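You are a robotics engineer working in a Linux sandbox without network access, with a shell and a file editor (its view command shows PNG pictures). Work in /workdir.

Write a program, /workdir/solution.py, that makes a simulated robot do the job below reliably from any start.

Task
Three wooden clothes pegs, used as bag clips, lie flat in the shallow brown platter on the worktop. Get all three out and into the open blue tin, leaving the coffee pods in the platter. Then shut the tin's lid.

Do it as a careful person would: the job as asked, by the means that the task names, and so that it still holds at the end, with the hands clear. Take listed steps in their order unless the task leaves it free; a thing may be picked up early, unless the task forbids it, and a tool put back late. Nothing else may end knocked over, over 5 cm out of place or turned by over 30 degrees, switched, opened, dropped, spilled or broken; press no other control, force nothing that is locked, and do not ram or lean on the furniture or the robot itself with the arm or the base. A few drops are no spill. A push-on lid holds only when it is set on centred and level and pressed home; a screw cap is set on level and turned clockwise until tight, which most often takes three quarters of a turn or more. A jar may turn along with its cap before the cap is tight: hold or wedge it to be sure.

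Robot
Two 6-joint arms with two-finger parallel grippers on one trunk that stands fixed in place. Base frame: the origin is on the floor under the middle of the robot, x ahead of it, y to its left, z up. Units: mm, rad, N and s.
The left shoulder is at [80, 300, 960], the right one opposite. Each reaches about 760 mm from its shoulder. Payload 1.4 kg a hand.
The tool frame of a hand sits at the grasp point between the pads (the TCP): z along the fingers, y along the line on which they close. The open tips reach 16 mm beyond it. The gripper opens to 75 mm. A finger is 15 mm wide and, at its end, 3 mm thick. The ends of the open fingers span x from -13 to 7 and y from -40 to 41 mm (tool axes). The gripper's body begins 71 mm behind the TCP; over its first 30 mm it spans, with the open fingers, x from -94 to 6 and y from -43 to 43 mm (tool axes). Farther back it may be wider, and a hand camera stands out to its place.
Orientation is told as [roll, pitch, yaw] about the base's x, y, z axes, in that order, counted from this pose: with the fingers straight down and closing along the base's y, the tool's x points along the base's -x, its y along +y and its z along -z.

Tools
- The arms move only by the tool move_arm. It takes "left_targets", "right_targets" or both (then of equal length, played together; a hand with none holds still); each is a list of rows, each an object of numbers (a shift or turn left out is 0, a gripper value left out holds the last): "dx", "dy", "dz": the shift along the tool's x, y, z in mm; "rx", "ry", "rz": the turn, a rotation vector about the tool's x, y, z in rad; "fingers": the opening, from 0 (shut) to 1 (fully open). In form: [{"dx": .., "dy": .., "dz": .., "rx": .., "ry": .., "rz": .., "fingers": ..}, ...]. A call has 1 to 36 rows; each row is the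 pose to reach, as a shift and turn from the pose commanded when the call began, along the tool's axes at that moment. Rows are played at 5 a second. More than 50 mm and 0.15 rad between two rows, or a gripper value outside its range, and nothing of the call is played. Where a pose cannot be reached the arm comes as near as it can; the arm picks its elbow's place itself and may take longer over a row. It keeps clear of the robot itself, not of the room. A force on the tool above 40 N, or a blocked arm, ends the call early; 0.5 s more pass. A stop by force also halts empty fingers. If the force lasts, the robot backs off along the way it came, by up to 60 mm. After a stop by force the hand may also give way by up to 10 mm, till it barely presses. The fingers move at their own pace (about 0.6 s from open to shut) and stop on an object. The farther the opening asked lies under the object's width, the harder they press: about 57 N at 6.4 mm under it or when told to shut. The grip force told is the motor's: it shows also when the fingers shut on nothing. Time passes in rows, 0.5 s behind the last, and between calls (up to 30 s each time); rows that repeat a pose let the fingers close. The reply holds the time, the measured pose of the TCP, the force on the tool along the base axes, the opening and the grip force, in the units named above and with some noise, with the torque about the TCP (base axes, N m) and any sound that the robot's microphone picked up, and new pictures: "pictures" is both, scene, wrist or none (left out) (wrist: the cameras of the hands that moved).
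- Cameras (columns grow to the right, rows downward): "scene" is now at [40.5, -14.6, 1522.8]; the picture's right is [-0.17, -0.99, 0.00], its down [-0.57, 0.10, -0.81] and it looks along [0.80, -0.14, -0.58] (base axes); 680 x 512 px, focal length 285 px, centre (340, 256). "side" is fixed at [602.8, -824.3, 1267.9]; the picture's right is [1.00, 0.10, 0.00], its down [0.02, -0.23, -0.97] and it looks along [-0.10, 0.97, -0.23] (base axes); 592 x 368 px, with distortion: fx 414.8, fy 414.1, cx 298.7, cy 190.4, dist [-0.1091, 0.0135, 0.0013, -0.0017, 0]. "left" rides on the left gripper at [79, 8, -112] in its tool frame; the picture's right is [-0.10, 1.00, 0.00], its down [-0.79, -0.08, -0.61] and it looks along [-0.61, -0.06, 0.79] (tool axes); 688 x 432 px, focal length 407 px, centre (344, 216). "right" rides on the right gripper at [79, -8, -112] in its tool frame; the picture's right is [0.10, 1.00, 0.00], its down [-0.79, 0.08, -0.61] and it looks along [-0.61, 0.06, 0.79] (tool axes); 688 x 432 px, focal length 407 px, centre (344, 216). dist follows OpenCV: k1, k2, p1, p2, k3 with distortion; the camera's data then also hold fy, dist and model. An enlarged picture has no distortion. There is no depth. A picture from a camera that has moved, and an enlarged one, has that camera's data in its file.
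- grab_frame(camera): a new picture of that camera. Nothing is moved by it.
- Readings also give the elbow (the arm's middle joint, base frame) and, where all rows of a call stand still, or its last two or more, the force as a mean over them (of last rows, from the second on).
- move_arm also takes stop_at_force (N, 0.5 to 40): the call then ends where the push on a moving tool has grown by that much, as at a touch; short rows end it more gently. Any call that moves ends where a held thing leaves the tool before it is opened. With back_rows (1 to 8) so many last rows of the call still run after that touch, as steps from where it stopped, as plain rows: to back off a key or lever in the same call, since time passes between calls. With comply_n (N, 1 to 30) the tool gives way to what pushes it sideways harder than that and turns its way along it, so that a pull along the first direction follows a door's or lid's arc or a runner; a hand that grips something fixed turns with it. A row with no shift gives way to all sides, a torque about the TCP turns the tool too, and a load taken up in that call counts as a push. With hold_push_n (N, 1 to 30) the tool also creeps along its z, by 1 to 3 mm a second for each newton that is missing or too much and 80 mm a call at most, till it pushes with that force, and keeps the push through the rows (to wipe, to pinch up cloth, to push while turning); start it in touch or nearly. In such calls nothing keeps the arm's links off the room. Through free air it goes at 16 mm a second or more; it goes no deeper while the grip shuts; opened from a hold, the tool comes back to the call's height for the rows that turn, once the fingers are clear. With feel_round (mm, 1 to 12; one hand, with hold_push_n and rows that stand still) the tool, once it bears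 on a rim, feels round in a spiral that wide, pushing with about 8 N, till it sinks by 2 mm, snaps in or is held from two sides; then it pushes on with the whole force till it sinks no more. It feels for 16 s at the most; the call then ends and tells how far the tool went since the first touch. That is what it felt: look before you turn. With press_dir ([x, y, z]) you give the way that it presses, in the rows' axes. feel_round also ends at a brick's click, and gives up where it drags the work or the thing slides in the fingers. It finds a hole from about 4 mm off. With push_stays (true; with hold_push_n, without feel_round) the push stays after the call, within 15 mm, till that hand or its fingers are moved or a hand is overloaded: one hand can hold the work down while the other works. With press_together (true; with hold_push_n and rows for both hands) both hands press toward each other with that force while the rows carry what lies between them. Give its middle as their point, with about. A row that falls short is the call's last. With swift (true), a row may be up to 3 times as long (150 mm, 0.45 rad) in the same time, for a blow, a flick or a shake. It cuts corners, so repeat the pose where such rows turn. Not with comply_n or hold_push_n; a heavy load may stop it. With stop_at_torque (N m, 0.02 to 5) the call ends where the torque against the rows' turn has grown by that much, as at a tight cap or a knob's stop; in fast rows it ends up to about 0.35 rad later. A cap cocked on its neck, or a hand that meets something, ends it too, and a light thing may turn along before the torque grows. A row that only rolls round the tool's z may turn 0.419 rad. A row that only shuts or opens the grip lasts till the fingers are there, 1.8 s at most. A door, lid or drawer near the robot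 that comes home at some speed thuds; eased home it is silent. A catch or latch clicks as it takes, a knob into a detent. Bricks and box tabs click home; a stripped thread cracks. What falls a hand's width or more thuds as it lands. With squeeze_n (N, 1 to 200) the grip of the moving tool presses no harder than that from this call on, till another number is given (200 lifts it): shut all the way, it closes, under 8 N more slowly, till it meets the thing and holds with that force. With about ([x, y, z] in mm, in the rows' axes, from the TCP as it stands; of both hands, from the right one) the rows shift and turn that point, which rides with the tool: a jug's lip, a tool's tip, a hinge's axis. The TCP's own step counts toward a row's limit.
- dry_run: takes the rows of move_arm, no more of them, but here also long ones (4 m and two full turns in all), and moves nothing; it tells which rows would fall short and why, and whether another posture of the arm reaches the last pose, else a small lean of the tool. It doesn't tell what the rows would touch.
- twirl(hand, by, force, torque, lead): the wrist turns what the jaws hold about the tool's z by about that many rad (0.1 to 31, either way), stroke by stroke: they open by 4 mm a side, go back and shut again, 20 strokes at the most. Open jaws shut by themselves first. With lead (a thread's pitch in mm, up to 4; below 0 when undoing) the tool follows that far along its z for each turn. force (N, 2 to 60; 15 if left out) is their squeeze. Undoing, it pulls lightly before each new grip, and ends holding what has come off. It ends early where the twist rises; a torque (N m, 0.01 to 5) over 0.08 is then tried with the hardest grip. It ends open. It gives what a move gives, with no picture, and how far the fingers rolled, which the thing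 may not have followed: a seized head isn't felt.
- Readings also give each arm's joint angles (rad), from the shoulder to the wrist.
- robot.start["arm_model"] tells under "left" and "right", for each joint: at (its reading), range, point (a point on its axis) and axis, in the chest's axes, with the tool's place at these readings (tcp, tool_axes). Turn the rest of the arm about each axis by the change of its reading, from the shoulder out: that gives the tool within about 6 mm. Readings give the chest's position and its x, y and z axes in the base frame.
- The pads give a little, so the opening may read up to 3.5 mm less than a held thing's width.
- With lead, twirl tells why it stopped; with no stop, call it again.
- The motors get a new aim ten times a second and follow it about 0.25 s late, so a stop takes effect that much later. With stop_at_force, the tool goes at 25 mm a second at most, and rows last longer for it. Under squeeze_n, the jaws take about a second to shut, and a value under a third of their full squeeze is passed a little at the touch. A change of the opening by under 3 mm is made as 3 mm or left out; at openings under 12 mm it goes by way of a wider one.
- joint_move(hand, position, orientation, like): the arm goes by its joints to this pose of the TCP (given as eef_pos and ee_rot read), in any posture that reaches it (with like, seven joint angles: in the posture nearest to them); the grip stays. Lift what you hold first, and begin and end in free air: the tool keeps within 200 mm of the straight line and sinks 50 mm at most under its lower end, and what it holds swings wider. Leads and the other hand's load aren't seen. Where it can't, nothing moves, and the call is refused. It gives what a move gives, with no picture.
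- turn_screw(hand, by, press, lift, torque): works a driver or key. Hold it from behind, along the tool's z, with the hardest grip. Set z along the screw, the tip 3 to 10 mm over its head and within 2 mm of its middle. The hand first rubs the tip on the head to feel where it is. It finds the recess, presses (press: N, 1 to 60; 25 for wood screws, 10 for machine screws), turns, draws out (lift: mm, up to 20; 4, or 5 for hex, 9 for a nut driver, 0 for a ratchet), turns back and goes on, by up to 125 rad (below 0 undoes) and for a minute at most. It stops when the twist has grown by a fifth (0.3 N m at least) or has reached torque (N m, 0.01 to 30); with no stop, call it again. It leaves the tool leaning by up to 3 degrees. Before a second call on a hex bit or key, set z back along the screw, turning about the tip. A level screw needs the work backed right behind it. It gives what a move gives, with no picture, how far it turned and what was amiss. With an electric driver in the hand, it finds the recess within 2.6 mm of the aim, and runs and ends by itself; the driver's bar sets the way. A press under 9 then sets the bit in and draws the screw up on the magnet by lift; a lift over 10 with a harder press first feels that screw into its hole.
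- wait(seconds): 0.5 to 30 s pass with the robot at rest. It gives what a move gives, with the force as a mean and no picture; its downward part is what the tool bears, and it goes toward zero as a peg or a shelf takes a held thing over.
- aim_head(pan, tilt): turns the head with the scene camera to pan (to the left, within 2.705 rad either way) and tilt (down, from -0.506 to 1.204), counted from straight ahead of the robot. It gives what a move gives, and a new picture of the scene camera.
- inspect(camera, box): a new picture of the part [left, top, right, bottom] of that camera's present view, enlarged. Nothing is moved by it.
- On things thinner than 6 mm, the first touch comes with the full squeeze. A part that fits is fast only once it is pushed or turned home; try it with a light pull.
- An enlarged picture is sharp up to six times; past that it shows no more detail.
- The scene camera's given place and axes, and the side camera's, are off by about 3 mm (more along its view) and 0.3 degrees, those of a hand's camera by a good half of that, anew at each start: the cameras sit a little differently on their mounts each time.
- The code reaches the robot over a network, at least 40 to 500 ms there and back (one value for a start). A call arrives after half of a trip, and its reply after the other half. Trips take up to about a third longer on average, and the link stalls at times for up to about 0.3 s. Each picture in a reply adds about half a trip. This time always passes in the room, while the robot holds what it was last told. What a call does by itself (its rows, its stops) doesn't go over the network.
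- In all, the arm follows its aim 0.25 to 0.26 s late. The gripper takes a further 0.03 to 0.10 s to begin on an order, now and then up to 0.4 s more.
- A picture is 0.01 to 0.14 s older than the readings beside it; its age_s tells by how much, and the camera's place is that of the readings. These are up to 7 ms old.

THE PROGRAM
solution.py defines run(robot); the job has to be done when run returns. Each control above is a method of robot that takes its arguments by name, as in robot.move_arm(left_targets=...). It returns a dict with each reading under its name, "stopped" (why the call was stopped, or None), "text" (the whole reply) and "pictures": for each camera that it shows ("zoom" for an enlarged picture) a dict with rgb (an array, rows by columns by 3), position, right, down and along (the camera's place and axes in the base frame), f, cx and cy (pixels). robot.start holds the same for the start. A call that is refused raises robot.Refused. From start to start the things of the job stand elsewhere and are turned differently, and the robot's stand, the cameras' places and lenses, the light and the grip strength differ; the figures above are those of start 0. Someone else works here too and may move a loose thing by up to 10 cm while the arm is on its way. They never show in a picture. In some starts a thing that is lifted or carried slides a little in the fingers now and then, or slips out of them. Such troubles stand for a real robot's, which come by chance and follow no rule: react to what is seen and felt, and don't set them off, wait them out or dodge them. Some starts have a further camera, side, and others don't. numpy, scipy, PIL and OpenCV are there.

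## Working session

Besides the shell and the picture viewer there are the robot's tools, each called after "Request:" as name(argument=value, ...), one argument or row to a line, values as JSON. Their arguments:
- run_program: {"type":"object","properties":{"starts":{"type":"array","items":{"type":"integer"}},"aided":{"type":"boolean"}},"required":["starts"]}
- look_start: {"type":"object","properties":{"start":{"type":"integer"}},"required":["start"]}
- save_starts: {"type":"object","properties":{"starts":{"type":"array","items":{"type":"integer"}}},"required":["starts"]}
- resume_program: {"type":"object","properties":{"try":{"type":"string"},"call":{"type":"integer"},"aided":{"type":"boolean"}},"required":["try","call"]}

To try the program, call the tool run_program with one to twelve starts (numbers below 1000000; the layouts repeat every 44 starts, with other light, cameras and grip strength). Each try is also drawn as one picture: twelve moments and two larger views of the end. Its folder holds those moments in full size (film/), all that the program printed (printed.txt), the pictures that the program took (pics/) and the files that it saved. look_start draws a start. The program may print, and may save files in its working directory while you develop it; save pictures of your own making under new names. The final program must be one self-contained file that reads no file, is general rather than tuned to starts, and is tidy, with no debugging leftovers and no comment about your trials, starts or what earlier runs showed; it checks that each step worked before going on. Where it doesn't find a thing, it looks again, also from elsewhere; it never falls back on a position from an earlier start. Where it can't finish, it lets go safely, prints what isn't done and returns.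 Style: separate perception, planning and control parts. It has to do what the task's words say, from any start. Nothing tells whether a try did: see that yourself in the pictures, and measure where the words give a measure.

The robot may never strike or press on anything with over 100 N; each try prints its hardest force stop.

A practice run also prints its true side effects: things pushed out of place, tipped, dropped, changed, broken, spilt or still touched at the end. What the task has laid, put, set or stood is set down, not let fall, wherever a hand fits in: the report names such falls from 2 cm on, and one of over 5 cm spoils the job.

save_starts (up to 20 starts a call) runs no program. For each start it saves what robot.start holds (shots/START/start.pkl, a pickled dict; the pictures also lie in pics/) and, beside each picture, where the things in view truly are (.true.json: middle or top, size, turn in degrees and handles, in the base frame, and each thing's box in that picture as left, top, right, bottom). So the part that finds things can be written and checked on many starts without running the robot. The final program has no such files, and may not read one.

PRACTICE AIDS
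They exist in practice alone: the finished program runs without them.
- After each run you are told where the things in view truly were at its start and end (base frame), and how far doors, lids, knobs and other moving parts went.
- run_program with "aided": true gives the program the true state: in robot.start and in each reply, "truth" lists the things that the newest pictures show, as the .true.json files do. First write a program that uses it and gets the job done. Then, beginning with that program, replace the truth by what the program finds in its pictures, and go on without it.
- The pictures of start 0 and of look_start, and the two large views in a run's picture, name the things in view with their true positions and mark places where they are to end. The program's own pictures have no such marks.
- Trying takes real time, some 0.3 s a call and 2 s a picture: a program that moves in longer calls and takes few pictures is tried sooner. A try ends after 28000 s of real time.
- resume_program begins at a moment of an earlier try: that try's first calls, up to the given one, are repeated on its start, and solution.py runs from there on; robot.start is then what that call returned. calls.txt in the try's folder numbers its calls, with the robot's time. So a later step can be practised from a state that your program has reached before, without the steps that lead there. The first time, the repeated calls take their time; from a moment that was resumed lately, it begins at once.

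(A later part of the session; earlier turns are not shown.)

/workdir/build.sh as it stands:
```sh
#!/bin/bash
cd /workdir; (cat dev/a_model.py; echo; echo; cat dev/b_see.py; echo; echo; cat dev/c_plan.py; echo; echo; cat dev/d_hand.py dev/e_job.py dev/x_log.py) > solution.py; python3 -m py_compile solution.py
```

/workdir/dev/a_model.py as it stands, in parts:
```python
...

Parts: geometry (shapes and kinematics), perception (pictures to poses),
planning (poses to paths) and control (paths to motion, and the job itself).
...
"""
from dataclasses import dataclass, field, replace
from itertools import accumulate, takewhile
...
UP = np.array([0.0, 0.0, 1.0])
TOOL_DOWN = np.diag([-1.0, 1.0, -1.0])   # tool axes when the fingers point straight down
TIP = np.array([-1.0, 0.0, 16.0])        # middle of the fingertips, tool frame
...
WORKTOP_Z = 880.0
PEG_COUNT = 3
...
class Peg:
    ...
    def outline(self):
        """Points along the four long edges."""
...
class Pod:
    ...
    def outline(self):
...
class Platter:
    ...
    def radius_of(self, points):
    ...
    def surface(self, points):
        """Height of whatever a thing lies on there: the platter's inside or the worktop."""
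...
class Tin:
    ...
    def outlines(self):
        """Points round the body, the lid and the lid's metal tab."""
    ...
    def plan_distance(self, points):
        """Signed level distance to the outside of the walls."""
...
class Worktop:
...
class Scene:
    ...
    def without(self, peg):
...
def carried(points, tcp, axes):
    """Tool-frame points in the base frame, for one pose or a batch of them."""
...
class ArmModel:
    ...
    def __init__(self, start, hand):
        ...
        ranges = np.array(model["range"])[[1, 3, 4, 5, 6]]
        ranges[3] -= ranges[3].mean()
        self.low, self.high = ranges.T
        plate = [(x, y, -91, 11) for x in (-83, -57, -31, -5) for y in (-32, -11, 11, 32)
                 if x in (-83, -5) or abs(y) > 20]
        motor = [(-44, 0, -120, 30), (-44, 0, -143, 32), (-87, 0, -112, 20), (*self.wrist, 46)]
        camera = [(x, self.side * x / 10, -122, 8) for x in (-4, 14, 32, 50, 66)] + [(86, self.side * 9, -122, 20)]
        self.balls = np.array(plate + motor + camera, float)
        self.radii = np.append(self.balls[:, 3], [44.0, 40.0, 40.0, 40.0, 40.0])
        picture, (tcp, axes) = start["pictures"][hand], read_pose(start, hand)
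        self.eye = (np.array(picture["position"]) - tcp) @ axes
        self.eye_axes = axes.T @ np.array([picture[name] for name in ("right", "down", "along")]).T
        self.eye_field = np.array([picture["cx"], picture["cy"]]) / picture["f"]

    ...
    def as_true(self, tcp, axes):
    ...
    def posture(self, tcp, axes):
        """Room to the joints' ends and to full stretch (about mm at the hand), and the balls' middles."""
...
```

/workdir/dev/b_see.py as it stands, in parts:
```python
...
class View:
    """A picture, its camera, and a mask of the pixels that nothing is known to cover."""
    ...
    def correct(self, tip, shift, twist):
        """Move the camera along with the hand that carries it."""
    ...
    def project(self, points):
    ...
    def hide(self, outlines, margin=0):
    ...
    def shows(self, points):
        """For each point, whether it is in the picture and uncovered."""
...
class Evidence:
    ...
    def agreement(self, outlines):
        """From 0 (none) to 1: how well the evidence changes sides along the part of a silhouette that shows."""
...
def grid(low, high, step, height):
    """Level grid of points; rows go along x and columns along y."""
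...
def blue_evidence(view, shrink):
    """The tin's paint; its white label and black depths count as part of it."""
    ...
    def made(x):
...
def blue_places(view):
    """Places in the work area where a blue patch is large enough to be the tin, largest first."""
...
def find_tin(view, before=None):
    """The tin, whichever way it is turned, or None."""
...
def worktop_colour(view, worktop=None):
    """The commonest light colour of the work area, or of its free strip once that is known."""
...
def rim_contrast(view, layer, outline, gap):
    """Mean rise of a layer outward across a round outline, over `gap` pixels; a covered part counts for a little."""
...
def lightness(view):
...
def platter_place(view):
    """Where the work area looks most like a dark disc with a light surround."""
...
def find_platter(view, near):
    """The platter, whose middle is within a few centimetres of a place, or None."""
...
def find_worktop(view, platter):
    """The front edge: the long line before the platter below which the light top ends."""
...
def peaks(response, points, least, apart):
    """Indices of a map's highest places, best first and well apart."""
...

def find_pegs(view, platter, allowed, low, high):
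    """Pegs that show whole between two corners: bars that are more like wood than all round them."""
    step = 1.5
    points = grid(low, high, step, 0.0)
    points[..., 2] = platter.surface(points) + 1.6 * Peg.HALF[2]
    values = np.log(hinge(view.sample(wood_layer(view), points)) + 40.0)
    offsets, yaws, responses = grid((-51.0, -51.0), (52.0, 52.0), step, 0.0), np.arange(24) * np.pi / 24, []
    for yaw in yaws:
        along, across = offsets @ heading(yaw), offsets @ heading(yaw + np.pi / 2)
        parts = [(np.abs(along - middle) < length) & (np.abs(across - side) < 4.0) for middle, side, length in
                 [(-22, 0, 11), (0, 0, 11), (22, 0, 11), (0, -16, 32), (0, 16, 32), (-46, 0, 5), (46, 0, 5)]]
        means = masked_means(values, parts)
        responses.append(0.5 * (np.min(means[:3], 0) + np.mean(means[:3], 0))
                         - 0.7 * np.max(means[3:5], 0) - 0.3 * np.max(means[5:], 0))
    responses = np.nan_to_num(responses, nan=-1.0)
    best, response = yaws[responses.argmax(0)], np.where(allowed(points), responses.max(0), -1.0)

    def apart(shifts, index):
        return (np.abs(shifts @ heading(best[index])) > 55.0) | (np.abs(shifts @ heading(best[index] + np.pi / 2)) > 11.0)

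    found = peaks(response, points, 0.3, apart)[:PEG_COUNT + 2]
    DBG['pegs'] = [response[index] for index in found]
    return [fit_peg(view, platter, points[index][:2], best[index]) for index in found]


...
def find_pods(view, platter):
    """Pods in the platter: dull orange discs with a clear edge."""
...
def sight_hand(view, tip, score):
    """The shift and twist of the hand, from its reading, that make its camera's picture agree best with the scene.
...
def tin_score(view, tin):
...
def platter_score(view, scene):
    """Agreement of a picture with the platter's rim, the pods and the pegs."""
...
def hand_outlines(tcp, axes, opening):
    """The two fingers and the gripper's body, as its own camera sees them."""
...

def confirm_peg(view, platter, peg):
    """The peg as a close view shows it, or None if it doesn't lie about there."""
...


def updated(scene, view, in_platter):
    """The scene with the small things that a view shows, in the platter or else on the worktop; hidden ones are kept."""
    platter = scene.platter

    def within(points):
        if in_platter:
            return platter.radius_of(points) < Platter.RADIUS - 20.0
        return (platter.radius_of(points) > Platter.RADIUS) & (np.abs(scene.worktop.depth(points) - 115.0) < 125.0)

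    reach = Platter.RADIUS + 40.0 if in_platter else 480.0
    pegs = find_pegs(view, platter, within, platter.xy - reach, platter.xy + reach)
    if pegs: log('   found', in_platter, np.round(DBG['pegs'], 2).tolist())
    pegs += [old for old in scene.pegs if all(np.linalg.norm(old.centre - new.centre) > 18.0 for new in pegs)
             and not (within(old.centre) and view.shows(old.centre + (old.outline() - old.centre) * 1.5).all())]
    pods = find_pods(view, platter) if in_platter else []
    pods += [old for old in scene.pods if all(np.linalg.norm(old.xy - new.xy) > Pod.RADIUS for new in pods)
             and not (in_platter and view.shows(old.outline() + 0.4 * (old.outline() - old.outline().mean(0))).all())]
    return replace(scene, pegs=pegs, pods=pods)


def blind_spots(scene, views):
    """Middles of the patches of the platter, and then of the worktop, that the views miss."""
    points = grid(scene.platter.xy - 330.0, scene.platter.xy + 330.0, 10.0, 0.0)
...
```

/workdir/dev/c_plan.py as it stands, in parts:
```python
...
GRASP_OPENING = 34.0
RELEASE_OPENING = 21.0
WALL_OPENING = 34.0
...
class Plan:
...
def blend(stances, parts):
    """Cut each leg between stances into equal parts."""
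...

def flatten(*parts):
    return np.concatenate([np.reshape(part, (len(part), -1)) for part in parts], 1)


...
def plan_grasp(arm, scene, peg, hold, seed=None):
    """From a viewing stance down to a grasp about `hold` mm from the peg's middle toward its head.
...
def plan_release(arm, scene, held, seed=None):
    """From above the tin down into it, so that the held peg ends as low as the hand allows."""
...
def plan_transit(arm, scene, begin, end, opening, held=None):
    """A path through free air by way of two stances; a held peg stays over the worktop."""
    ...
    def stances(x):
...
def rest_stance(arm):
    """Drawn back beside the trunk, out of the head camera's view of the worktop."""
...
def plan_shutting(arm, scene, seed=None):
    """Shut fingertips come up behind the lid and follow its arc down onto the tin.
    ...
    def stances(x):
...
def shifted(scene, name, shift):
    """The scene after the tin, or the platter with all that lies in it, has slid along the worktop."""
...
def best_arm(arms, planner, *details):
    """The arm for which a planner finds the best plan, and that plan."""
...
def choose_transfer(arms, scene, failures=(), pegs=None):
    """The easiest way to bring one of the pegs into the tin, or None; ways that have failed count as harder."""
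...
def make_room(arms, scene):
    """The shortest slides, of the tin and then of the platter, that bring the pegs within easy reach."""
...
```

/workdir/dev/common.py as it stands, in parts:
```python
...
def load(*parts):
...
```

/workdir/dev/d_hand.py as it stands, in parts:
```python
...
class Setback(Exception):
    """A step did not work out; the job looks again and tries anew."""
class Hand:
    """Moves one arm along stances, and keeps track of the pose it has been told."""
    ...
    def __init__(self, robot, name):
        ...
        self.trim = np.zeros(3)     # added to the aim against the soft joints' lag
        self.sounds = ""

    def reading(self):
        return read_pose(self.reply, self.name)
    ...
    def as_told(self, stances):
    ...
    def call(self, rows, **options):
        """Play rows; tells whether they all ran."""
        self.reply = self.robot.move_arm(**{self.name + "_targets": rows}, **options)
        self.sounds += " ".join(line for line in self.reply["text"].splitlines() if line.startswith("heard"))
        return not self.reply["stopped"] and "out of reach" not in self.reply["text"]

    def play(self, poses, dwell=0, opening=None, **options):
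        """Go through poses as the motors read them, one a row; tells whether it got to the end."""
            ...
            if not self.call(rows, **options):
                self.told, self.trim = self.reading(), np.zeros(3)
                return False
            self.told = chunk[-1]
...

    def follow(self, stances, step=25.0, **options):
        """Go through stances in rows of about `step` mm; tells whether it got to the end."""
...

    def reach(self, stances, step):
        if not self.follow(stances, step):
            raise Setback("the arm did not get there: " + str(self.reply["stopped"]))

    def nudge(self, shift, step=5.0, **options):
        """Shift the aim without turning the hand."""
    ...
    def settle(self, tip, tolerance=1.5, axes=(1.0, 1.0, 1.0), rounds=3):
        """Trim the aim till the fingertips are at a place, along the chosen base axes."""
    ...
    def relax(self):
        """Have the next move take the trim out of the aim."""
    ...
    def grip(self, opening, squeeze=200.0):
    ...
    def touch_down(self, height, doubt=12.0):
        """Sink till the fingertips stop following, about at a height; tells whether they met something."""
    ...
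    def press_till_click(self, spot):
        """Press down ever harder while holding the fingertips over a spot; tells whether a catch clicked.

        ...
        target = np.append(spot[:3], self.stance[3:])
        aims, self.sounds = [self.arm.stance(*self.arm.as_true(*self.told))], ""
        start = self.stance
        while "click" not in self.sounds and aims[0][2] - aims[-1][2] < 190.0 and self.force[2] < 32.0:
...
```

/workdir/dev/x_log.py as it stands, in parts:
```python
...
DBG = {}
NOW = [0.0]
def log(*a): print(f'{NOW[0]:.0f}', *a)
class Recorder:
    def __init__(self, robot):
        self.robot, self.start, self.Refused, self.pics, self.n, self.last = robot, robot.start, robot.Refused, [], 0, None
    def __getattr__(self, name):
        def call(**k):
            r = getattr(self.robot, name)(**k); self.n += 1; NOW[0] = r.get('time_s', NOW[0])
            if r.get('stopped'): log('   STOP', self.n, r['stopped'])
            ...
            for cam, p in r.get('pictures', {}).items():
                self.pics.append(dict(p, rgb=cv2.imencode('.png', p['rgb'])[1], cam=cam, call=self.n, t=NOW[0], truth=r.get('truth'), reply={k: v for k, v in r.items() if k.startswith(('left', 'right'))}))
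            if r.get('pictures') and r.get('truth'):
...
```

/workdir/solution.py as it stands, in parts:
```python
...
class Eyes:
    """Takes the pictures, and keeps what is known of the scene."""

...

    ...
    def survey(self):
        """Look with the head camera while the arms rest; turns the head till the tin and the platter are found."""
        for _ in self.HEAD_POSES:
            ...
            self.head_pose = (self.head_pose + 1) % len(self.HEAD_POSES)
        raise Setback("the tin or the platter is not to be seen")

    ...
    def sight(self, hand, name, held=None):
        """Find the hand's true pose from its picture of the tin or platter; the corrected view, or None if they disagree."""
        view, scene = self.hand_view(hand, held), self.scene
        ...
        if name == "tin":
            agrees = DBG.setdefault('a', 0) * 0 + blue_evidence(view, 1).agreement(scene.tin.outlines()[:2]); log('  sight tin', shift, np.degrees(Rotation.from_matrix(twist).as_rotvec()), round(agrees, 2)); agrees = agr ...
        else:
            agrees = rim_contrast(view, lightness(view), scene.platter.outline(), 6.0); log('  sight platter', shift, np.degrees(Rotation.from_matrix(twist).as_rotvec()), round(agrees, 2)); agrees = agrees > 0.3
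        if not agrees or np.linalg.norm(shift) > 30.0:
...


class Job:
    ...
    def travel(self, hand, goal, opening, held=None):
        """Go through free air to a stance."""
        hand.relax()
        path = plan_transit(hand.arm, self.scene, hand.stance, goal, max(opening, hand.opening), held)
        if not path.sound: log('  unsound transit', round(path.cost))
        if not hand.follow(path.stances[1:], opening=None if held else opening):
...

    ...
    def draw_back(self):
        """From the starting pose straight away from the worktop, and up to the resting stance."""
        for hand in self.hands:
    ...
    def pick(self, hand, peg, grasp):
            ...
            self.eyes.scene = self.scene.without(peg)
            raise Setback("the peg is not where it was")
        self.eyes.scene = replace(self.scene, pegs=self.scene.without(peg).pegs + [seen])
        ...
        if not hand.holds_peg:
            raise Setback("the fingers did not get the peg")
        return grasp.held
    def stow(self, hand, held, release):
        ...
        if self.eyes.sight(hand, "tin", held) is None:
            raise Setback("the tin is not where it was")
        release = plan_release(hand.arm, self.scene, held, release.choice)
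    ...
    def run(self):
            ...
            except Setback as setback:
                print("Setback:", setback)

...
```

View /workdir/pics/m.png

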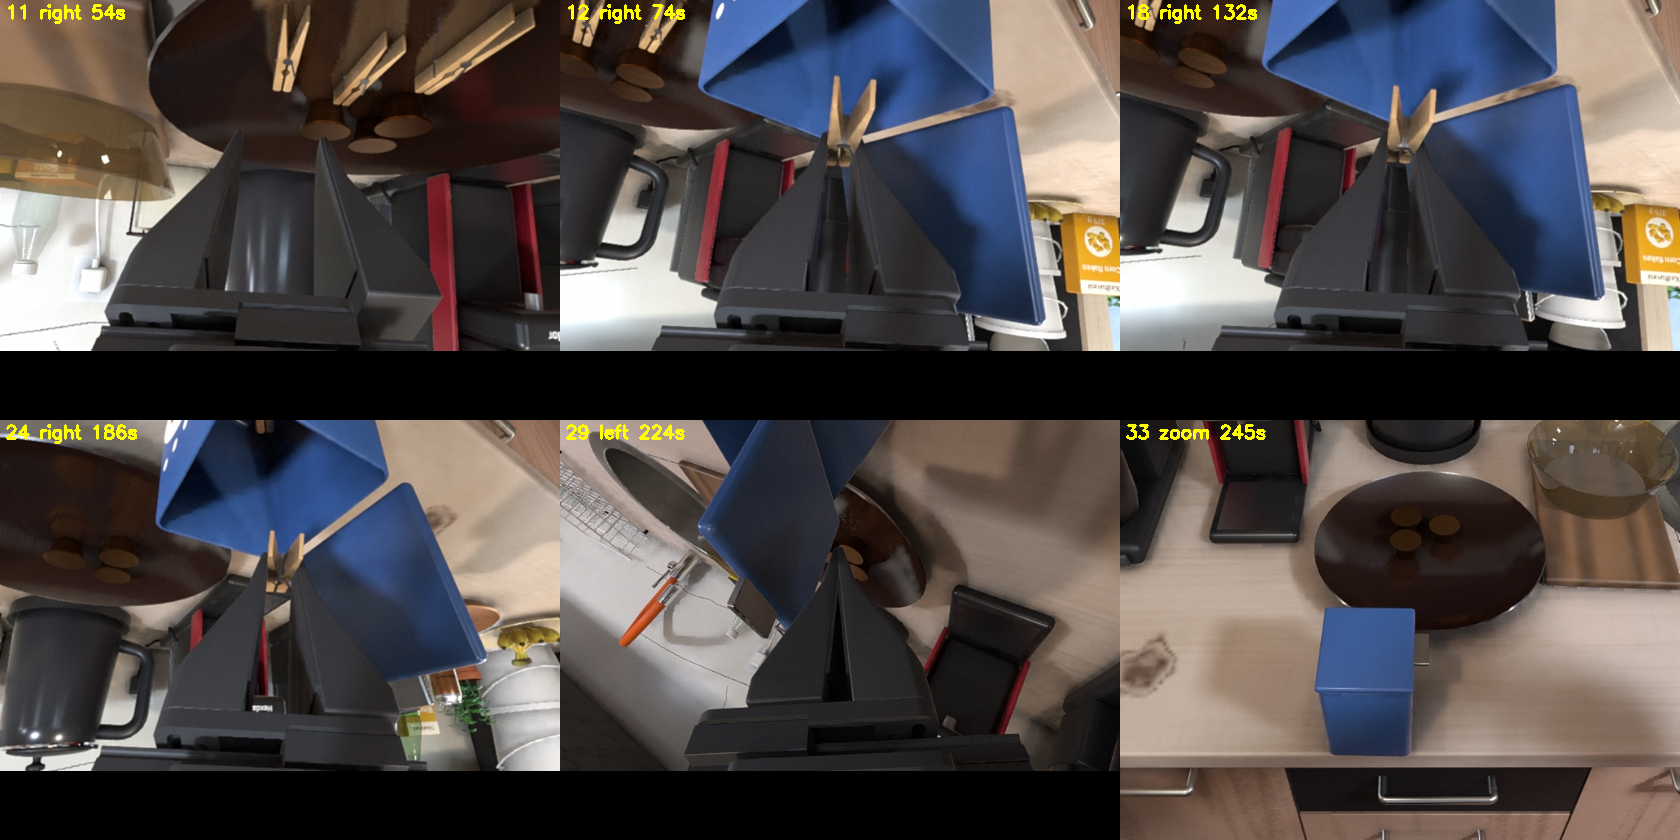

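```bash
cd /workdir; python3 - <<'E'
p='/workdir/dev/b_see.py'; s=open(p).read()
s=s.replace('''def confirm_peg(view, platter, peg):''','''def arm_outlines(arm, tcp, axes, opening):
    """The hand, its camera and the forearm, as the head camera sees them."""
    corners = np.array([(x, y, z) for x in (-1, 0, 1) for y in (-1, 0, 1) for z in (-1, 0, 1) if x or y or z])
    shells = (arm.posture(tcp, axes)[1][:, None]
              + arm.radii[:, None, None] * corners / np.linalg.norm(corners, axis=1, keepdims=True))
    return hand_outlines(tcp, axes, opening) + [shells[part].reshape(-1, 3) for part in arm.parts]


def confirm_peg(view, platter, peg):''')
a=s.index('def updated('); b=s.index('def blind_spots')
s=s[:a]+'''def updated(scene, view, in_platter):
    """The scene with the small things that a view shows, in the platter or else on the worktop; hidden ones are kept."""
    platter = scene.platter

    def within(points):
        if in_platter:
            return platter.radius_of(points) < Platter.RADIUS - 15.0
        return ((platter.radius_of(points) > Platter.RADIUS) & (scene.worktop.depth(points) > -10.0)
                & (scene.worktop.depth(points) < Worktop.FREE_STRIP))

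    reach = Platter.RADIUS + 40.0 if in_platter else 420.0
    pegs = find_pegs(view, platter, within, platter.xy - reach, platter.xy + reach, 0.42 if in_platter else 0.3)
    if pegs: log('   found', in_platter, np.round(np.array(DBG['pegs'], float), 2).tolist())
    pegs += [old for old in scene.pegs if all(np.linalg.norm(old.centre - new.centre) > 18.0 for new in pegs)
             and not (within(old.centre) and view.shows(old.centre + (old.outline() - old.centre) * 1.5).all())]
    pods = find_pods(view, platter) if in_platter else []
    pods += [old for old in scene.pods if all(np.linalg.norm(old.xy - new.xy) > Pod.RADIUS for new in pods)
             and not (in_platter and view.shows(old.outline() + 0.4 * (old.outline() - old.outline().mean(0))).all())]
    return replace(scene, pegs=pegs, pods=pods)


'''+s[b:]
s=s.replace("def find_pegs(view, platter, allowed, low, high):","def find_pegs(view, platter, allowed, low, high, least):").replace("found = peaks(response, points, 0.3, apart)[:PEG_COUNT + 2]","found = peaks(response, points, least, apart)[:PEG_COUNT]")
open(p,'w').write(s)
p='/workdir/dev/a_model.py'; s=open(p).read()
s=s.replace('''        self.radii = np.append(''','''        self.parts = [slice(len(plate) + len(motor)), slice(len(plate) + len(motor), len(self.balls)), slice(len(self.balls), None)]
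        self.radii = np.append(''')
open(p,'w').write(s)

p='/workdir/dev/d_hand.py'; s=open(p).read()
s=s.replace('''        self.sounds = ""

    def reading''','''        self.adrift = False         # a call was cut short, so `told` is only an estimate
        self.sounds = ""

    def reading''')
s=s.replace('''        self.reply = self.robot.move_arm(**{self.name + "_targets": rows}, **options)
''','''        try:
            self.reply = self.robot.move_arm(**{self.name + "_targets": rows}, **options)
        except self.robot.Refused as refusal:
            raise Setback(f"a move was refused: {refusal}") from None
''')
s=s.replace("self.told, self.trim = self.reading(), np.zeros(3)\n","self.told, self.trim, self.adrift = self.reading(), np.zeros(3), True\n")
s=s.replace('''    def reach(self, stances, step):
        if not self.follow(stances, step):
            raise Setback("the arm did not get there: " + str(self.reply["stopped"]))
''','''    def reach(self, stances, step=25.0, **options):
        if not self.follow(stances, step, **options):
            raise Setback("the arm did not get there: " + (self.reply["stopped"] or "out of reach"))

    def withdraw(self, stances, step):
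        """Leave a tight place by way of stances, going on after an interruption."""
        self.relax()
        for stance in stances:
            if not self.follow([stance], step):
                self.follow([stance], step)

    def anchor(self, stance):
        """In free air, tell a stance outright, so that the told pose is known again."""
        (tcp, axes), = self.as_told(stance[None])
        try:
            self.reply = self.robot.joint_move(hand=self.name, position=tcp.tolist(), like=list(self.reply[self.name + "_joint angles"]),
                                               orientation=Rotation.from_matrix(axes @ TOOL_DOWN).as_euler("xyz").tolist())
        except self.robot.Refused as refusal:
            log('anchor refused', refusal)
            return
        self.told, self.adrift = (tcp, axes), False
''')
s=s.replace('''        aims, self.sounds = [self.arm.stance(*self.arm.as_true(*self.told))], ""
''','''        aims = [self.arm.stance(*self.arm.as_true(*self.told))]
''')
open(p,'w').write(s)
E
cat > dev/e_job.py <<'E'


class Eyes:
    """Takes the pictures, and keeps what is known of the scene."""

    HEAD_POSES = [(0.0, 0.85), (-0.45, 0.75), (0.45, 0.75), (0.0, 0.6)]

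    def __init__(self, robot, hands):
        self.robot, self.hands = robot, hands
        self.scene = None
        self.head_pose = 0
        self.white = {}
        self.wide = None
        self.views = []

    def zoom(self, centre, reach):
        """An enlarged picture that shows at least `reach` mm round a point, with the arms masked."""
        wide = self.wide
        half = reach * wide.focal / ((centre - wide.position) @ wide.axes[:, 2]) * np.array([4.0 / 3.0, 1.0])
        size = np.array(wide.open.shape[::-1])
        half = np.minimum(half, size / 2)
        middle = np.clip(wide.project(centre), half, size - half)
        box = [int(value) for value in (*(middle - half), *(middle + half))]
        view = View(self.robot.inspect(camera="scene", box=box)["pictures"]["zoom"], self.white.get("scene", np.ones(3)))
        for hand in self.hands:
            view.hide(arm_outlines(hand.arm, *hand.pose, hand.opening), 5)
        return view

    def survey(self):
        """Look with the head camera while the arms rest; turns the head till the tin and the platter are found."""
        for _ in self.HEAD_POSES:
            pan, tilt = self.HEAD_POSES[self.head_pose]
            self.wide = View(self.robot.aim_head(pan=pan, tilt=tilt)["pictures"]["scene"])
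            if self.read_scene():
                return
            self.head_pose = (self.head_pose + 1) % len(self.HEAD_POSES)
        raise Setback("the tin or the platter is not to be seen")

    def read_scene(self):
        wide, before = self.wide, self.scene
        tins = (find_tin(self.zoom(np.append(xy, Tin.RIM - 20.0), 165.0), before and before.tin) for xy in blue_places(wide)[:2])
        tin = next(filter(None, tins), None)
        if tin is None:
            return False
        wide.hide(tin.outlines(), 1)
        near = platter_place(wide)
        close = self.zoom(np.append(near, Platter.FLOOR), 160.0)
        close.hide(tin.outlines(), 4)
        platter = find_platter(close, near)
        worktop = platter and (before.worktop if before else find_worktop(wide, platter))
        if worktop is None:
            return False
        close.white = self.white["scene"] = worktop_colour(wide, worktop)
        known = shifted(before, "platter", platter.xy - before.platter.xy) if before else Scene(worktop, platter, tin)
        self.scene, self.views = updated(replace(known, tin=tin), close, in_platter=True), [close]
        return True

    def search_worktop(self):
        """Look for pegs that lie outside the platter."""
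        view = self.zoom(np.append((self.scene.tin.xy + self.scene.platter.xy) / 2, WORKTOP_Z), 250.0)
        view.hide(self.scene.tin.outlines(), 3)
        self.scene = updated(self.scene, view, in_platter=False)
        self.views.append(view)

    def track_tin(self):
        """Look for the tin with the head camera while an arm is out; tells whether it was found."""
        tin = find_tin(self.zoom(np.append(self.scene.tin.xy, Tin.RIM - 20.0), 230.0), self.scene.tin)
        log('  track', tin and (tin.xy - self.scene.tin.xy, round(np.degrees(tin.yaw - self.scene.tin.yaw))), round(DBG['tin'], 2))
        if tin is not None:
            self.scene = replace(self.scene, tin=tin)
        return tin is not None

    def hand_view(self, hand, held=None):
        hand.reply = self.robot.grab_frame(camera=hand.name)
        view = View(hand.reply["pictures"][hand.name], self.white.get(hand.name, np.ones(3)))
        view.hide(hand_outlines(*hand.reading(), hand.opening), 3)
        if held is not None:
            view.hide([carried(held.outline(), *hand.reading())], 15)
        return view

    def learn_colours(self):
        for hand in self.hands:
            if hand.name not in self.white:
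                self.white[hand.name] = worktop_colour(self.hand_view(hand), self.scene.worktop)

    def sight(self, hand, name, held=None):
        """Find the hand's true pose from its picture of the tin or platter; the corrected view, or None if they disagree."""
        view, scene = self.hand_view(hand, held), self.scene
        tcp, axes = hand.reading()
        if name == "platter":
            view.open &= blue_evidence(view, 1).layer <= 0.0
        shift, twist = sight_hand(view, tcp + axes @ TIP, tin_score(view, scene.tin) if name == "tin" else platter_score(view, scene))
        view.correct(tcp + axes @ TIP, shift, twist)
        if name == "tin":
            agrees = blue_evidence(view, 1).agreement(scene.tin.outlines()[:2]); log('  sight tin', shift, np.degrees(Rotation.from_matrix(twist).as_rotvec()), round(agrees, 2)); agrees = agrees > 0.5
        else:
            agrees = rim_contrast(view, lightness(view), scene.platter.outline(), 6.0); log('  sight platter', shift, np.degrees(Rotation.from_matrix(twist).as_rotvec()), round(agrees, 2)); agrees = agrees > 0.3
        if not agrees or np.linalg.norm(shift) > 30.0:
            return None
        hand.arm.shift, hand.arm.twist = shift, twist
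        return view

    def tin_is_there(self, hand, held=None):
        """A quick look with the hand's camera, for the last moment before the hand goes to the tin."""
        view = self.hand_view(hand, held)
        tcp, axes = hand.reading()
        view.correct(tcp + axes @ TIP, hand.arm.shift, hand.arm.twist)
        log('  there', round(blue_evidence(view, 1).agreement(self.scene.tin.outlines()[:2]), 2))
        return blue_evidence(view, 1).agreement(self.scene.tin.outlines()[:2]) > 0.35


class Job:
    """Peg after peg into the tin, then the lid; after every step and setback it draws back and looks again."""

    STEPS = 24
    PRESSES = 4
    PEG_SQUEEZE = 25.0
    WALL_SQUEEZE = 45.0
    IN_PLACE = 20.0

    def __init__(self, robot):
        self.hands = [Hand(robot, name) for name in ("left", "right")]
        self.arms = [hand.arm for hand in self.hands]
        self.eyes = Eyes(robot, self.hands)
        self.stowed = 0
        self.presses = 0
        self.latched = False
        self.failures = []
        self.slid = {"platter": np.zeros(2), "tin": np.zeros(2)}     # by the robot, to be undone in this order
        self.sliding = None

    @property
    def scene(self):
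        return self.eyes.scene

    @property
    def missing(self):
        return PEG_COUNT - self.stowed - len(self.scene.pegs)

    def hand_of(self, arm):
        return self.hands[self.arms.index(arm)]

    def travel(self, hand, goal, opening, held=None):
        """Go through free air to a stance."""
        hand.relax()
        path = plan_transit(hand.arm, self.scene, hand.stance, goal, max(opening, hand.opening), held)
        if not path.sound: log('  unsound transit', round(path.cost))
        hand.reach(path.stances[1:], opening=None if held else opening)

    def rest(self, hand):
        stance = rest_stance(hand.arm)
        if np.linalg.norm(hand.stance[:3] - stance[:3]) > 45.0 and self.scene is not None:
            self.travel(hand, stance, hand.opening)
        if hand.adrift:
            hand.anchor(stance)

    def draw_back(self):
        """From the starting pose straight away from the worktop, and up to the resting stance."""
        for hand in self.hands:
            back = hand.stance
            back[0] = hand.arm.base[0] + 215.0
            hand.follow([back, rest_stance(hand.arm)], opening=GRASP_OPENING)

    def look(self):
        """Survey the scene; while a peg is missing, search the worktop and look behind the tin with a hand's camera."""
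        for hand in self.hands:
            self.rest(hand)
        self.eyes.survey()
        self.eyes.learn_colours()
        if self.sliding is not None:
            name, place = self.sliding
            self.slid[name], self.sliding = self.slid[name] + getattr(self.scene, name).xy - place, None
        if self.missing > 0:
            self.look_behind(in_platter=True)
        if self.missing > 0:
            self.eyes.search_worktop()
        if self.missing > 0:
            self.look_behind(in_platter=False)
        self.stowed = max(0, self.stowed + min(self.missing, 0))

    def look_behind(self, in_platter):
        middle = blind_spot(self.scene, self.eyes.views, in_platter)
        if middle is None:
            return
        arm, lookout = best_arm(self.arms, plan_lookout, self.scene, middle)
        log('lookout', arm.hand, middle, lookout.sound, round(lookout.cost), lookout.stances[0])
        if lookout.sound:
            hand = self.hand_of(arm)
            self.travel(hand, lookout.stances[0], GRASP_OPENING)
            view = self.eyes.sight(hand, "platter")
            if view is not None:
                view.hide(self.scene.tin.outlines(), 4)
                self.eyes.scene = updated(self.scene, view, in_platter)
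            self.rest(hand)

    def pick(self, hand, peg, grasp):
        """Take a peg and lift it; gives the grasp as it was made."""
        self.travel(hand, grasp.stances[0], GRASP_OPENING)
        view = self.eyes.sight(hand, "platter")
        seen = view and confirm_peg(view, self.scene.platter, peg)
        others = self.scene.without(peg)
        self.eyes.scene = others if seen is None else replace(others, pegs=others.pegs + [seen])
        if seen is None:
            raise Setback("the peg is not where it was")
        grasp = plan_grasp(hand.arm, self.scene, seen, grasp.choice[0], grasp.choice)
        log('  refit', seen.centre - peg.centre, round(np.degrees(seen.yaw - peg.yaw)), grasp.sound, round(grasp.cost), grasp.choice)
        high, low = grasp.stances
        poised = low + (high - low) * 0.25
        try:
            hand.reach([high, poised], step=12.0)
            hand.settle(np.append(low[:2], poised[2]))
            touched = hand.touch_down(low[2])
            log('  touch', touched, hand.stance[:3] - low[:3])
            hand.grip(0.0, self.PEG_SQUEEZE)
            log('  grip', hand.opening)
            if not hand.holds_peg:
                hand.grip(GRASP_OPENING)
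        finally:
            hand.withdraw([high], step=10.0)
        self.eyes.scene = others
        if not hand.holds_peg:
            raise Setback("the fingers did not get the peg")
        return grasp

    def poise_over_tin(self, hand, held, release):
        """Carry the peg over the tin, following the tin if it has been moved; gives the way down."""
        seed = release.choice
        for _ in range(3):
            release = plan_release(hand.arm, self.scene, held, seed)
            if not release.sound and seed is not None:
                release = plan_release(hand.arm, self.scene, held)
            if not release.sound:
                break
            self.travel(hand, release.stances[0], RELEASE_OPENING, held)
            if self.eyes.sight(hand, "tin", held) is not None:
                release = plan_release(hand.arm, self.scene, held, release.choice)
                log('  release', release.sound, round(release.cost), 'drop', round(release.drop))
                hand.reach(release.stances[:1], step=8.0)
                hand.settle(release.stances[0], rounds=2)
                if self.eyes.tin_is_there(hand, held):
                    return release
            seed = None
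            if not self.eyes.track_tin():
                hand.nudge(100.0 * UP, step=15.0)
                if not self.eyes.track_tin():
                    break
        raise Setback("the peg cannot be brought over the tin")

    def stow(self, hand, release):
        """Lower the peg into the tin and let it go."""
        try:
            for stance in release.stances[1:]:
                hand.reach([stance], step=8.0)
                hand.settle(stance, rounds=2)
            log('  deep', hand.stance[:3] - stance[:3], hand.opening)
            hand.grip(RELEASE_OPENING)
        finally:
            self.stowed += not hand.holds_peg
            hand.withdraw(release.stances[1::-1] if hand.stance[2] < release.stances[1, 2] else release.stances[:1], step=8.0)

    def put_back(self, hand, grasp):
        """Lay a peg down where it was taken from."""
        high, low = grasp.stances
        self.travel(hand, high, GRASP_OPENING, grasp.held)
        self.eyes.sight(hand, "platter", grasp.held)
        try:
            hand.reach([low + (high - low) * 0.25], step=12.0)
            hand.touch_down(low[2])
            hand.grip(GRASP_OPENING)
        finally:
            hand.withdraw([high], step=10.0)

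    def move_peg(self, transfer):
        hand = self.hand_of(transfer.arm)
        log('peg', hand.name, transfer.peg.centre, round(transfer.grasp.choice[0]), round(transfer.grasp.cost), round(transfer.release.cost), round(transfer.release.drop))
        self.failures.append(transfer)
        grasp = self.pick(hand, transfer.peg, transfer.grasp)
        self.failures.pop()
        try:
            self.stow(hand, self.poise_over_tin(hand, grasp.held, transfer.release))
        finally:
            if hand.holds_peg:
                self.put_back(hand, grasp)

    def slide(self, name, shift):
        """Pinch the tin or platter by an edge and slide it along the worktop."""
        arm, plan = best_arm(self.arms, plan_slide, self.scene, name, shift)
        log('slide', name, shift, arm.hand, plan.sound, round(plan.cost), plan.choice)
        if not plan.sound:
            raise Setback(f"the {name} cannot be reached")
        hand, (approach, hold, half_way, arrival, retreat) = self.hand_of(arm), plan.stances
        self.travel(hand, approach, WALL_OPENING)
        if self.eyes.sight(hand, name) is None:
            raise Setback(f"the {name} is not where it was")
        try:
            for stance in (approach, hold):
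                hand.reach([stance], step=8.0)
                hand.settle(stance, rounds=2)
            self.sliding = name, getattr(self.scene, name).xy
            hand.grip(0.0, self.WALL_SQUEEZE)
            log('  pinch', hand.opening, hand.stance[:3] - hold[:3])
            for stance in blend(np.array([hold, half_way, arrival]), 2)[1:]:
                hand.reach([stance], step=6.0)
                hand.settle(stance, tolerance=4.0, rounds=1)
            log('  slid', hand.stance[:3] - arrival[:3])
        finally:
            self.eyes.scene = shifted(self.scene, name, hand.stance[:2] - hold[:2] if self.sliding else np.zeros(2))
            hand.grip(WALL_OPENING)
            hand.withdraw([hand.stance + retreat - arrival], step=8.0)

    def shut_lid(self):
        """Swing the lid down with shut fingertips and press it till its catch clicks."""
        arm, plan = best_arm(self.arms, plan_shutting, self.scene)
        hand = self.hand_of(arm)
        log('shut', hand.name, plan.sound, round(plan.cost))
        self.presses += 1
        hand.grip(0.0, 15.0)
        self.travel(hand, plan.stances[0], 0.0)
        self.eyes.sight(hand, "tin")
        plan = plan_shutting(arm, self.scene, plan.choice)
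        place = self.scene.tin.xy
        if self.eyes.track_tin() and np.linalg.norm(self.scene.tin.xy - place) > 12.0:
            raise Setback("the tin is not where it was")
        low, hand.sounds = plan.stances[-1], ""
        try:
            hand.reach(plan.stances[:-1], step=6.0)
            hand.settle(plan.stances[-2])
            hand.reach([raised(low, 12.0)], step=6.0)
            touched = hand.touch_down(low[2] + 3.0)
            log('  touch', touched, hand.stance[:3] - low[:3])
            self.latched = hand.press_till_click(hand.stance)
            log('  pressed', self.latched, hand.stance[:3] - low[:3])
        finally:
            self.eyes.scene = replace(self.scene, tin=replace(self.scene.tin, lid=0.0))
            hand.withdraw([raised(hand.stance, 35.0)], step=8.0)

    def step(self):
        """Look, and do the next thing that is needed; tells whether there was any."""
        self.look()
        scene = self.scene
        log('scene', scene.tin.xy, round(np.degrees(scene.tin.yaw)), round(np.degrees(scene.tin.lid)), scene.platter.xy, [np.round(p.centre[:2]).tolist() for p in scene.pegs], len(scene.pods), 'stowed', self.stowed)
        if scene.pegs and scene.tin.lid > 1.0:
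            transfer = choose_transfer(self.arms, scene, self.failures)
            slides = make_room(self.arms, scene) if transfer is None else []
            if transfer is not None:
                self.move_peg(transfer)
                return True
            if slides:
                self.slide(*slides[0])
                return True
        for name, shift in self.slid.items():
            if np.linalg.norm(shift) > self.IN_PLACE:
                self.slide(name, -shift)
                return True
        self.latched = self.latched and scene.tin.lid < 0.2
        if scene.pegs or self.latched or self.presses >= self.PRESSES:
            return False
        self.shut_lid()
        return True

    def left_undone(self):
        if self.scene is None:
            return ["the tin and the platter were not found"]
        items = [f"the {name} is not back in its place" for name, shift in self.slid.items() if np.linalg.norm(shift) > 45.0]
        if self.scene.pegs:
            items.append(f"{len(self.scene.pegs)} peg(s) still lie outside the tin")
        if self.missing > 0:
            items.append(f"{self.missing} peg(s) could not be found")
        if not self.latched:
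            items.append("the lid is not shut")
        return items

    def run(self):
        self.draw_back()
        for _ in range(self.STEPS):
            try:
                if not self.step():
                    break
            except Setback as setback:
                log("Setback:", setback)
        for hand in self.hands:
            with suppress(Setback):
                self.rest(hand)
        undone = self.left_undone()
        print("Not done: " + "; ".join(undone) if undone else "The pegs are in the tin and its lid is shut.")
E
python3 - <<'E'
p='/workdir/dev/b_see.py'; s=open(p).read()
a=s.index('def blind_spots')
s=s[:a]+'''def blind_spot(scene, views, in_platter):
    """Middle of the patch of the platter, or of the worktop round the tin, that the views miss; None if there is none."""
    points = grid(scene.platter.xy - 400.0, scene.platter.xy + 400.0, 10.0, 0.0)
    points[..., 2] = scene.platter.surface(points) + Peg.HALF[2]
    radius, depth, gap = scene.platter.radius_of(points), scene.worktop.depth(points), scene.tin.plan_distance(points)
    if in_platter:
        patch = radius < Platter.FLAT_RADIUS + 20.0
    else:
        patch = (radius > Platter.RADIUS) & (depth > 0.0) & (depth < Worktop.FREE_STRIP) & (gap > 0.0) & (gap < 200.0)
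    patch &= ~np.any([view.shows(points) for view in views], 0)
    return points[patch].mean(0) if patch.any() else None
'''
open(p,'w').write(s)
p='/workdir/dev/c_plan.py'; s=open(p).read()
s=s.replace('''def flatten(*parts):''','''def raised(stance, height):
    return stance + np.append(height * UP, np.zeros(3))


def flatten(*parts):''')
open(p,'w').write(s)
p='/workdir/dev/a_model.py'; s=open(p).read()
s=s.replace("from dataclasses import","from contextlib import suppress\nfrom dataclasses import")
open(p,'w').write(s)
E
python3 - <<'E'
import pickle
P=pickle.load(open('/workdir/runs/012_start30/pics.pkl','rb'))
print(P[11]['reply'].keys())
E
./build.sh
```

```text
dict_keys([])
```

```bash
cd /workdir; python3 - <<'E'
p='/workdir/dev/e_job.py'; s=open(p).read()
s=s.replace('''        hand.reply = self.robot.grab_frame(camera=hand.name)
        view = View(hand.reply["pictures"][hand.name], self.white''','''        view = View(self.robot.grab_frame(camera=hand.name)["pictures"][hand.name], self.white''')
open(p,'w').write(s)
p='/workdir/dev/x_log.py'; s=open(p).read()
s=s.replace("self.n += 1; NOW[0]","self.n += 1; self.rd = r if 'left_eef_pos' in r else getattr(self, 'rd0', {}); self.rd0 = self.rd; NOW[0]").replace("for k, v in r.items() if k.startswith","for k, v in self.rd.items() if k.startswith").replace("self.robot, self.start,","self.rd0 = {}; self.robot, self.start,")
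open(p,'w').write(s)
E
./build.sh; cat > lg.sh <<'E'
#!/bin/bash
# lg.sh n [width] [grep -v pattern]
cd /workdir; for d in $(ls -d runs/* | sort -t_ -k1,1 -k2.6n | tail -${1:-1}); do echo "## $d"; cat $d/log.txt | grep -vE "${3:-^\$}" | sed -E 's/None, //g; s/, None//g; s/\.0([],])/\1/g; s/ +/ /g; s/array//g; s/np.float64//g' | cut -c1-${2:-220}; done
E
```

```text
(no output)
```

Request:
run_program(
  starts=[8,13,39,0],
  aided=true,
)

```text
start 8: the program ran to its end; ended at 382 s after 190 calls; force stops 0; side effects: none; picture: runs/013_start8/film.png
truly, at the start (base frame, mm): clothes peg middle [755.0, 45.0, 891.0], turned 0.0 degrees; soda tin middle [591.0, 23.0, 937.0], turned 71.0 degrees; clothes peg middle [752.0, 5.0, 891.0], turned 0.0 degrees; clothes peg middle [784.0, -48.0, 891.0], turned 8.0 degrees; soda tin lid middle [534.0, 43.0, 1040.0], turned to 105.0 degrees (shut 0.0, open 105.0); coffee maker switch middle [796.0, 410.0, 898.0], turned to -10.0 degrees (shut -10.0, open 10.0); sink left door middle [575.0, -328.0, 494.0], turned to 0.0 degrees (shut 0.0, open 105.0); baking cupboard door middle [575.0, 362.0, 494.0], turned to 0.0 degrees (shut 0.0, open 105.0)
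truly, at the end (base frame, mm): clothes peg middle [619.0, 8.0, 889.0], turned 76.0 degrees; soda tin middle [588.0, 22.0, 937.0], turned 77.0 degrees; clothes peg middle [563.0, 20.0, 890.0], turned 81.0 degrees; clothes peg middle [593.0, 26.0, 895.0], turned 43.0 degrees; soda tin lid middle [590.0, 22.0, 1000.0], turned to -0.0 degrees (shut 0.0, open 105.0)
truly, parts that move: soda tin lid turns from 0 (shut) to 105 (open) degrees: 105 at the start, -0 to 105 on the way, -0 at the end; coffee maker switch turns from -10 (shut) to 10 (open) degrees: -10 at the start, -10 to -10 on the way, -10 at the end; sink left door turns from 0 (shut) to 105 (open) degrees: 0 at the start, 0 to 0 on the way, 0 at the end; baking cupboard door turns from 0 (shut) to 105 (open) degrees: 0 at the start, 0 to 0 on the way, 0 at the end; cutlery drawer slides from 0 (shut) to 368 (open) mm: 0 at the start, 0 to 0 on the way, 0 at the end; pod machine lid turns from 0 (shut) to 100 (open) degrees: -0 at the start, -0 to -0 on the way, -0 at the end

start 13: the program ran to its end; ended at 372 s after 182 calls; force stops 0; side effects: none; picture: runs/013_start13/film.png
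truly, at the start (base frame, mm): clothes peg middle [805.0, -105.0, 891.0], turned 0.0 degrees; soda tin middle [629.0, 82.0, 937.0], turned -133.0 degrees; clothes peg middle [802.0, -145.0, 891.0], turned 0.0 degrees; clothes peg middle [834.0, -198.0, 891.0], turned 8.0 degrees; soda tin lid middle [673.0, 40.0, 1040.0], turned to 105.0 degrees (shut 0.0, open 105.0); coffee maker switch middle [846.0, 260.0, 898.0], turned to -10.0 degrees (shut -10.0, open 10.0)
truly, at the end (base frame, mm): clothes peg middle [650.0, 70.0, 889.0], turned -138.0 degrees; soda tin middle [632.0, 79.0, 937.0], turned -130.0 degrees; clothes peg middle [599.0, 78.0, 919.0], turned 27.0 degrees; clothes peg middle [625.0, 77.0, 890.0], turned 52.0 degrees; soda tin lid middle [631.0, 80.0, 1000.0], turned to -0.0 degrees (shut 0.0, open 105.0)
truly, parts that move: soda tin lid turns from 0 (shut) to 105 (open) degrees: 105 at the start, -0 to 105 on the way, -0 at the end; coffee maker switch turns from -10 (shut) to 10 (open) degrees: -10 at the start, -10 to -10 on the way, -10 at the end; cutlery drawer slides from 0 (shut) to 368 (open) mm: 0 at the start, 0 to 0 on the way, 0 at the end; pod machine lid turns from 0 (shut) to 100 (open) degrees: -0 at the start, -0 to -0 on the way, -0 at the end

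start 39: the program ran to its end; ended at 421 s after 227 calls; force stops 0; side effects: soda tin was pushed out of place; picture: runs/013_start39/film.png
truly, at the start (base frame, mm): clothes peg middle [705.0, 195.0, 891.0], turned 0.0 degrees; soda tin middle [529.0, 152.0, 937.0], turned 66.0 degrees; clothes peg middle [702.0, 155.0, 891.0], turned 0.0 degrees; clothes peg middle [734.0, 102.0, 891.0], turned 8.0 degrees; soda tin lid middle [474.0, 177.0, 1040.0], turned to 105.0 degrees (shut 0.0, open 105.0); cutlery drawer middle [700.0, 162.0, 728.0], slid to 0.0 (shut 0.0, open 368.0); platter middle [760.0, 170.0, 899.0], turned 0.0 degrees; coffee pod middle [771.0, 200.0, 897.0], turned 0.0 degrees; sink left door middle [525.0, -178.0, 494.0], turned to 0.0 degrees (shut 0.0, open 105.0); coffee pod middle [800.0, 150.0, 897.0], turned 0.0 degrees; coffee pod middle [817.0, 200.0, 897.0], turned 0.0 degrees; coffee maker switch middle [746.0, 560.0, 898.0], turned to -10.0 degrees (shut -10.0, open 10.0)
truly, at the end (base frame, mm): clothes peg middle [534.0, 220.0, 890.0], turned 58.0 degrees; soda tin middle [531.0, 229.0, 937.0], turned 58.0 degrees; clothes peg middle [702.0, 155.0, 891.0], turned 0.0 degrees; clothes peg middle [734.0, 102.0, 891.0], turned 8.0 degrees; soda tin lid middle [480.0, 261.0, 1040.0], turned to 105.0 degrees (shut 0.0, open 105.0)
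truly, parts that move: soda tin lid turns from 0 (shut) to 105 (open) degrees: 105 at the start, 103.3 to 105 on the way, 105 at the end; cutlery drawer slides from 0 (shut) to 368 (open) mm: 0 at the start, 0 to 0 on the way, 0 at the end; sink left door turns from 0 (shut) to 105 (open) degrees: 0 at the start, 0 to 0 on the way, 0 at the end; coffee maker switch turns from -10 (shut) to 10 (open) degrees: -10 at the start, -10 to -10 on the way, -10 at the end; pod machine lid turns from 0 (shut) to 100 (open) degrees: -0 at the start, -0 to -0 on the way, -0 at the end

start 0: the program ran to its end; ended at 273 s after 126 calls; force stops 0; side effects: none; picture: runs/013_start0/film.png
truly, at the start (base frame, mm): clothes peg middle [705.0, -105.0, 891.0], turned 0.0 degrees; soda tin middle [545.0, -63.0, 937.0], turned -90.0 degrees; clothes peg middle [702.0, -145.0, 891.0], turned 0.0 degrees; clothes peg middle [734.0, -198.0, 891.0], turned 8.0 degrees; soda tin lid middle [606.0, -63.0, 1040.0], turned to 105.0 degrees (shut 0.0, open 105.0); coffee maker switch middle [746.0, 260.0, 898.0], turned to -10.0 degrees (shut -10.0, open 10.0); cutlery drawer middle [700.0, -138.0, 728.0], slid to 0.0 (shut 0.0, open 368.0); platter middle [760.0, -130.0, 899.0], turned 0.0 degrees; baking cupboard door middle [525.0, 212.0, 494.0], turned to 0.0 degrees (shut 0.0, open 105.0); coffee pod middle [771.0, -100.0, 897.0], turned 0.0 degrees; coffee pod middle [800.0, -150.0, 897.0], turned 0.0 degrees; coffee pad middle [800.0, 450.0, 899.0], turned 0.0 degrees; coffee jug middle [801.0, 312.0, 1010.0], turned 150.0 degrees; sink left door middle [525.0, -478.0, 494.0], turned to 0.0 degrees (shut 0.0, open 105.0)
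truly, at the end (base frame, mm): clothes peg middle [568.0, -70.0, 897.0], turned 84.0 degrees; soda tin middle [549.0, -67.0, 937.0], turned -88.0 degrees; clothes peg middle [581.0, -74.0, 889.0], turned 93.0 degrees; clothes peg middle [557.0, -58.0, 889.0], turned 67.0 degrees; soda tin lid middle [547.0, -67.0, 1000.0], turned to -0.0 degrees (shut 0.0, open 105.0)
truly, parts that move: soda tin lid turns from 0 (shut) to 105 (open) degrees: 105 at the start, -0 to 105 on the way, -0 at the end; coffee maker switch turns from -10 (shut) to 10 (open) degrees: -10 at the start, -10 to -10 on the way, -10 at the end; cutlery drawer slides from 0 (shut) to 368 (open) mm: 0 at the start, 0 to 0 on the way, 0 at the end; baking cupboard door turns from 0 (shut) to 105 (open) degrees: 0 at the start, 0 to 0 on the way, 0 at the end; sink left door turns from 0 (shut) to 105 (open) degrees: 0 at the start, 0 to 0 on the way, 0 at the end; pod machine lid turns from 0 (shut) to 100 (open) degrees: -0 at the start, -0 to -0 on the way, -0 at the end; kettle lid turns from 0 (shut) to 82 (open) degrees: -0 at the start, -0 to -0 on the way, -0 at the end; pod coffee machine cup key slides from 0 (shut) to 3 (open) mm: -0 at the start, -0 to -0 on the way, -0 at the end
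```

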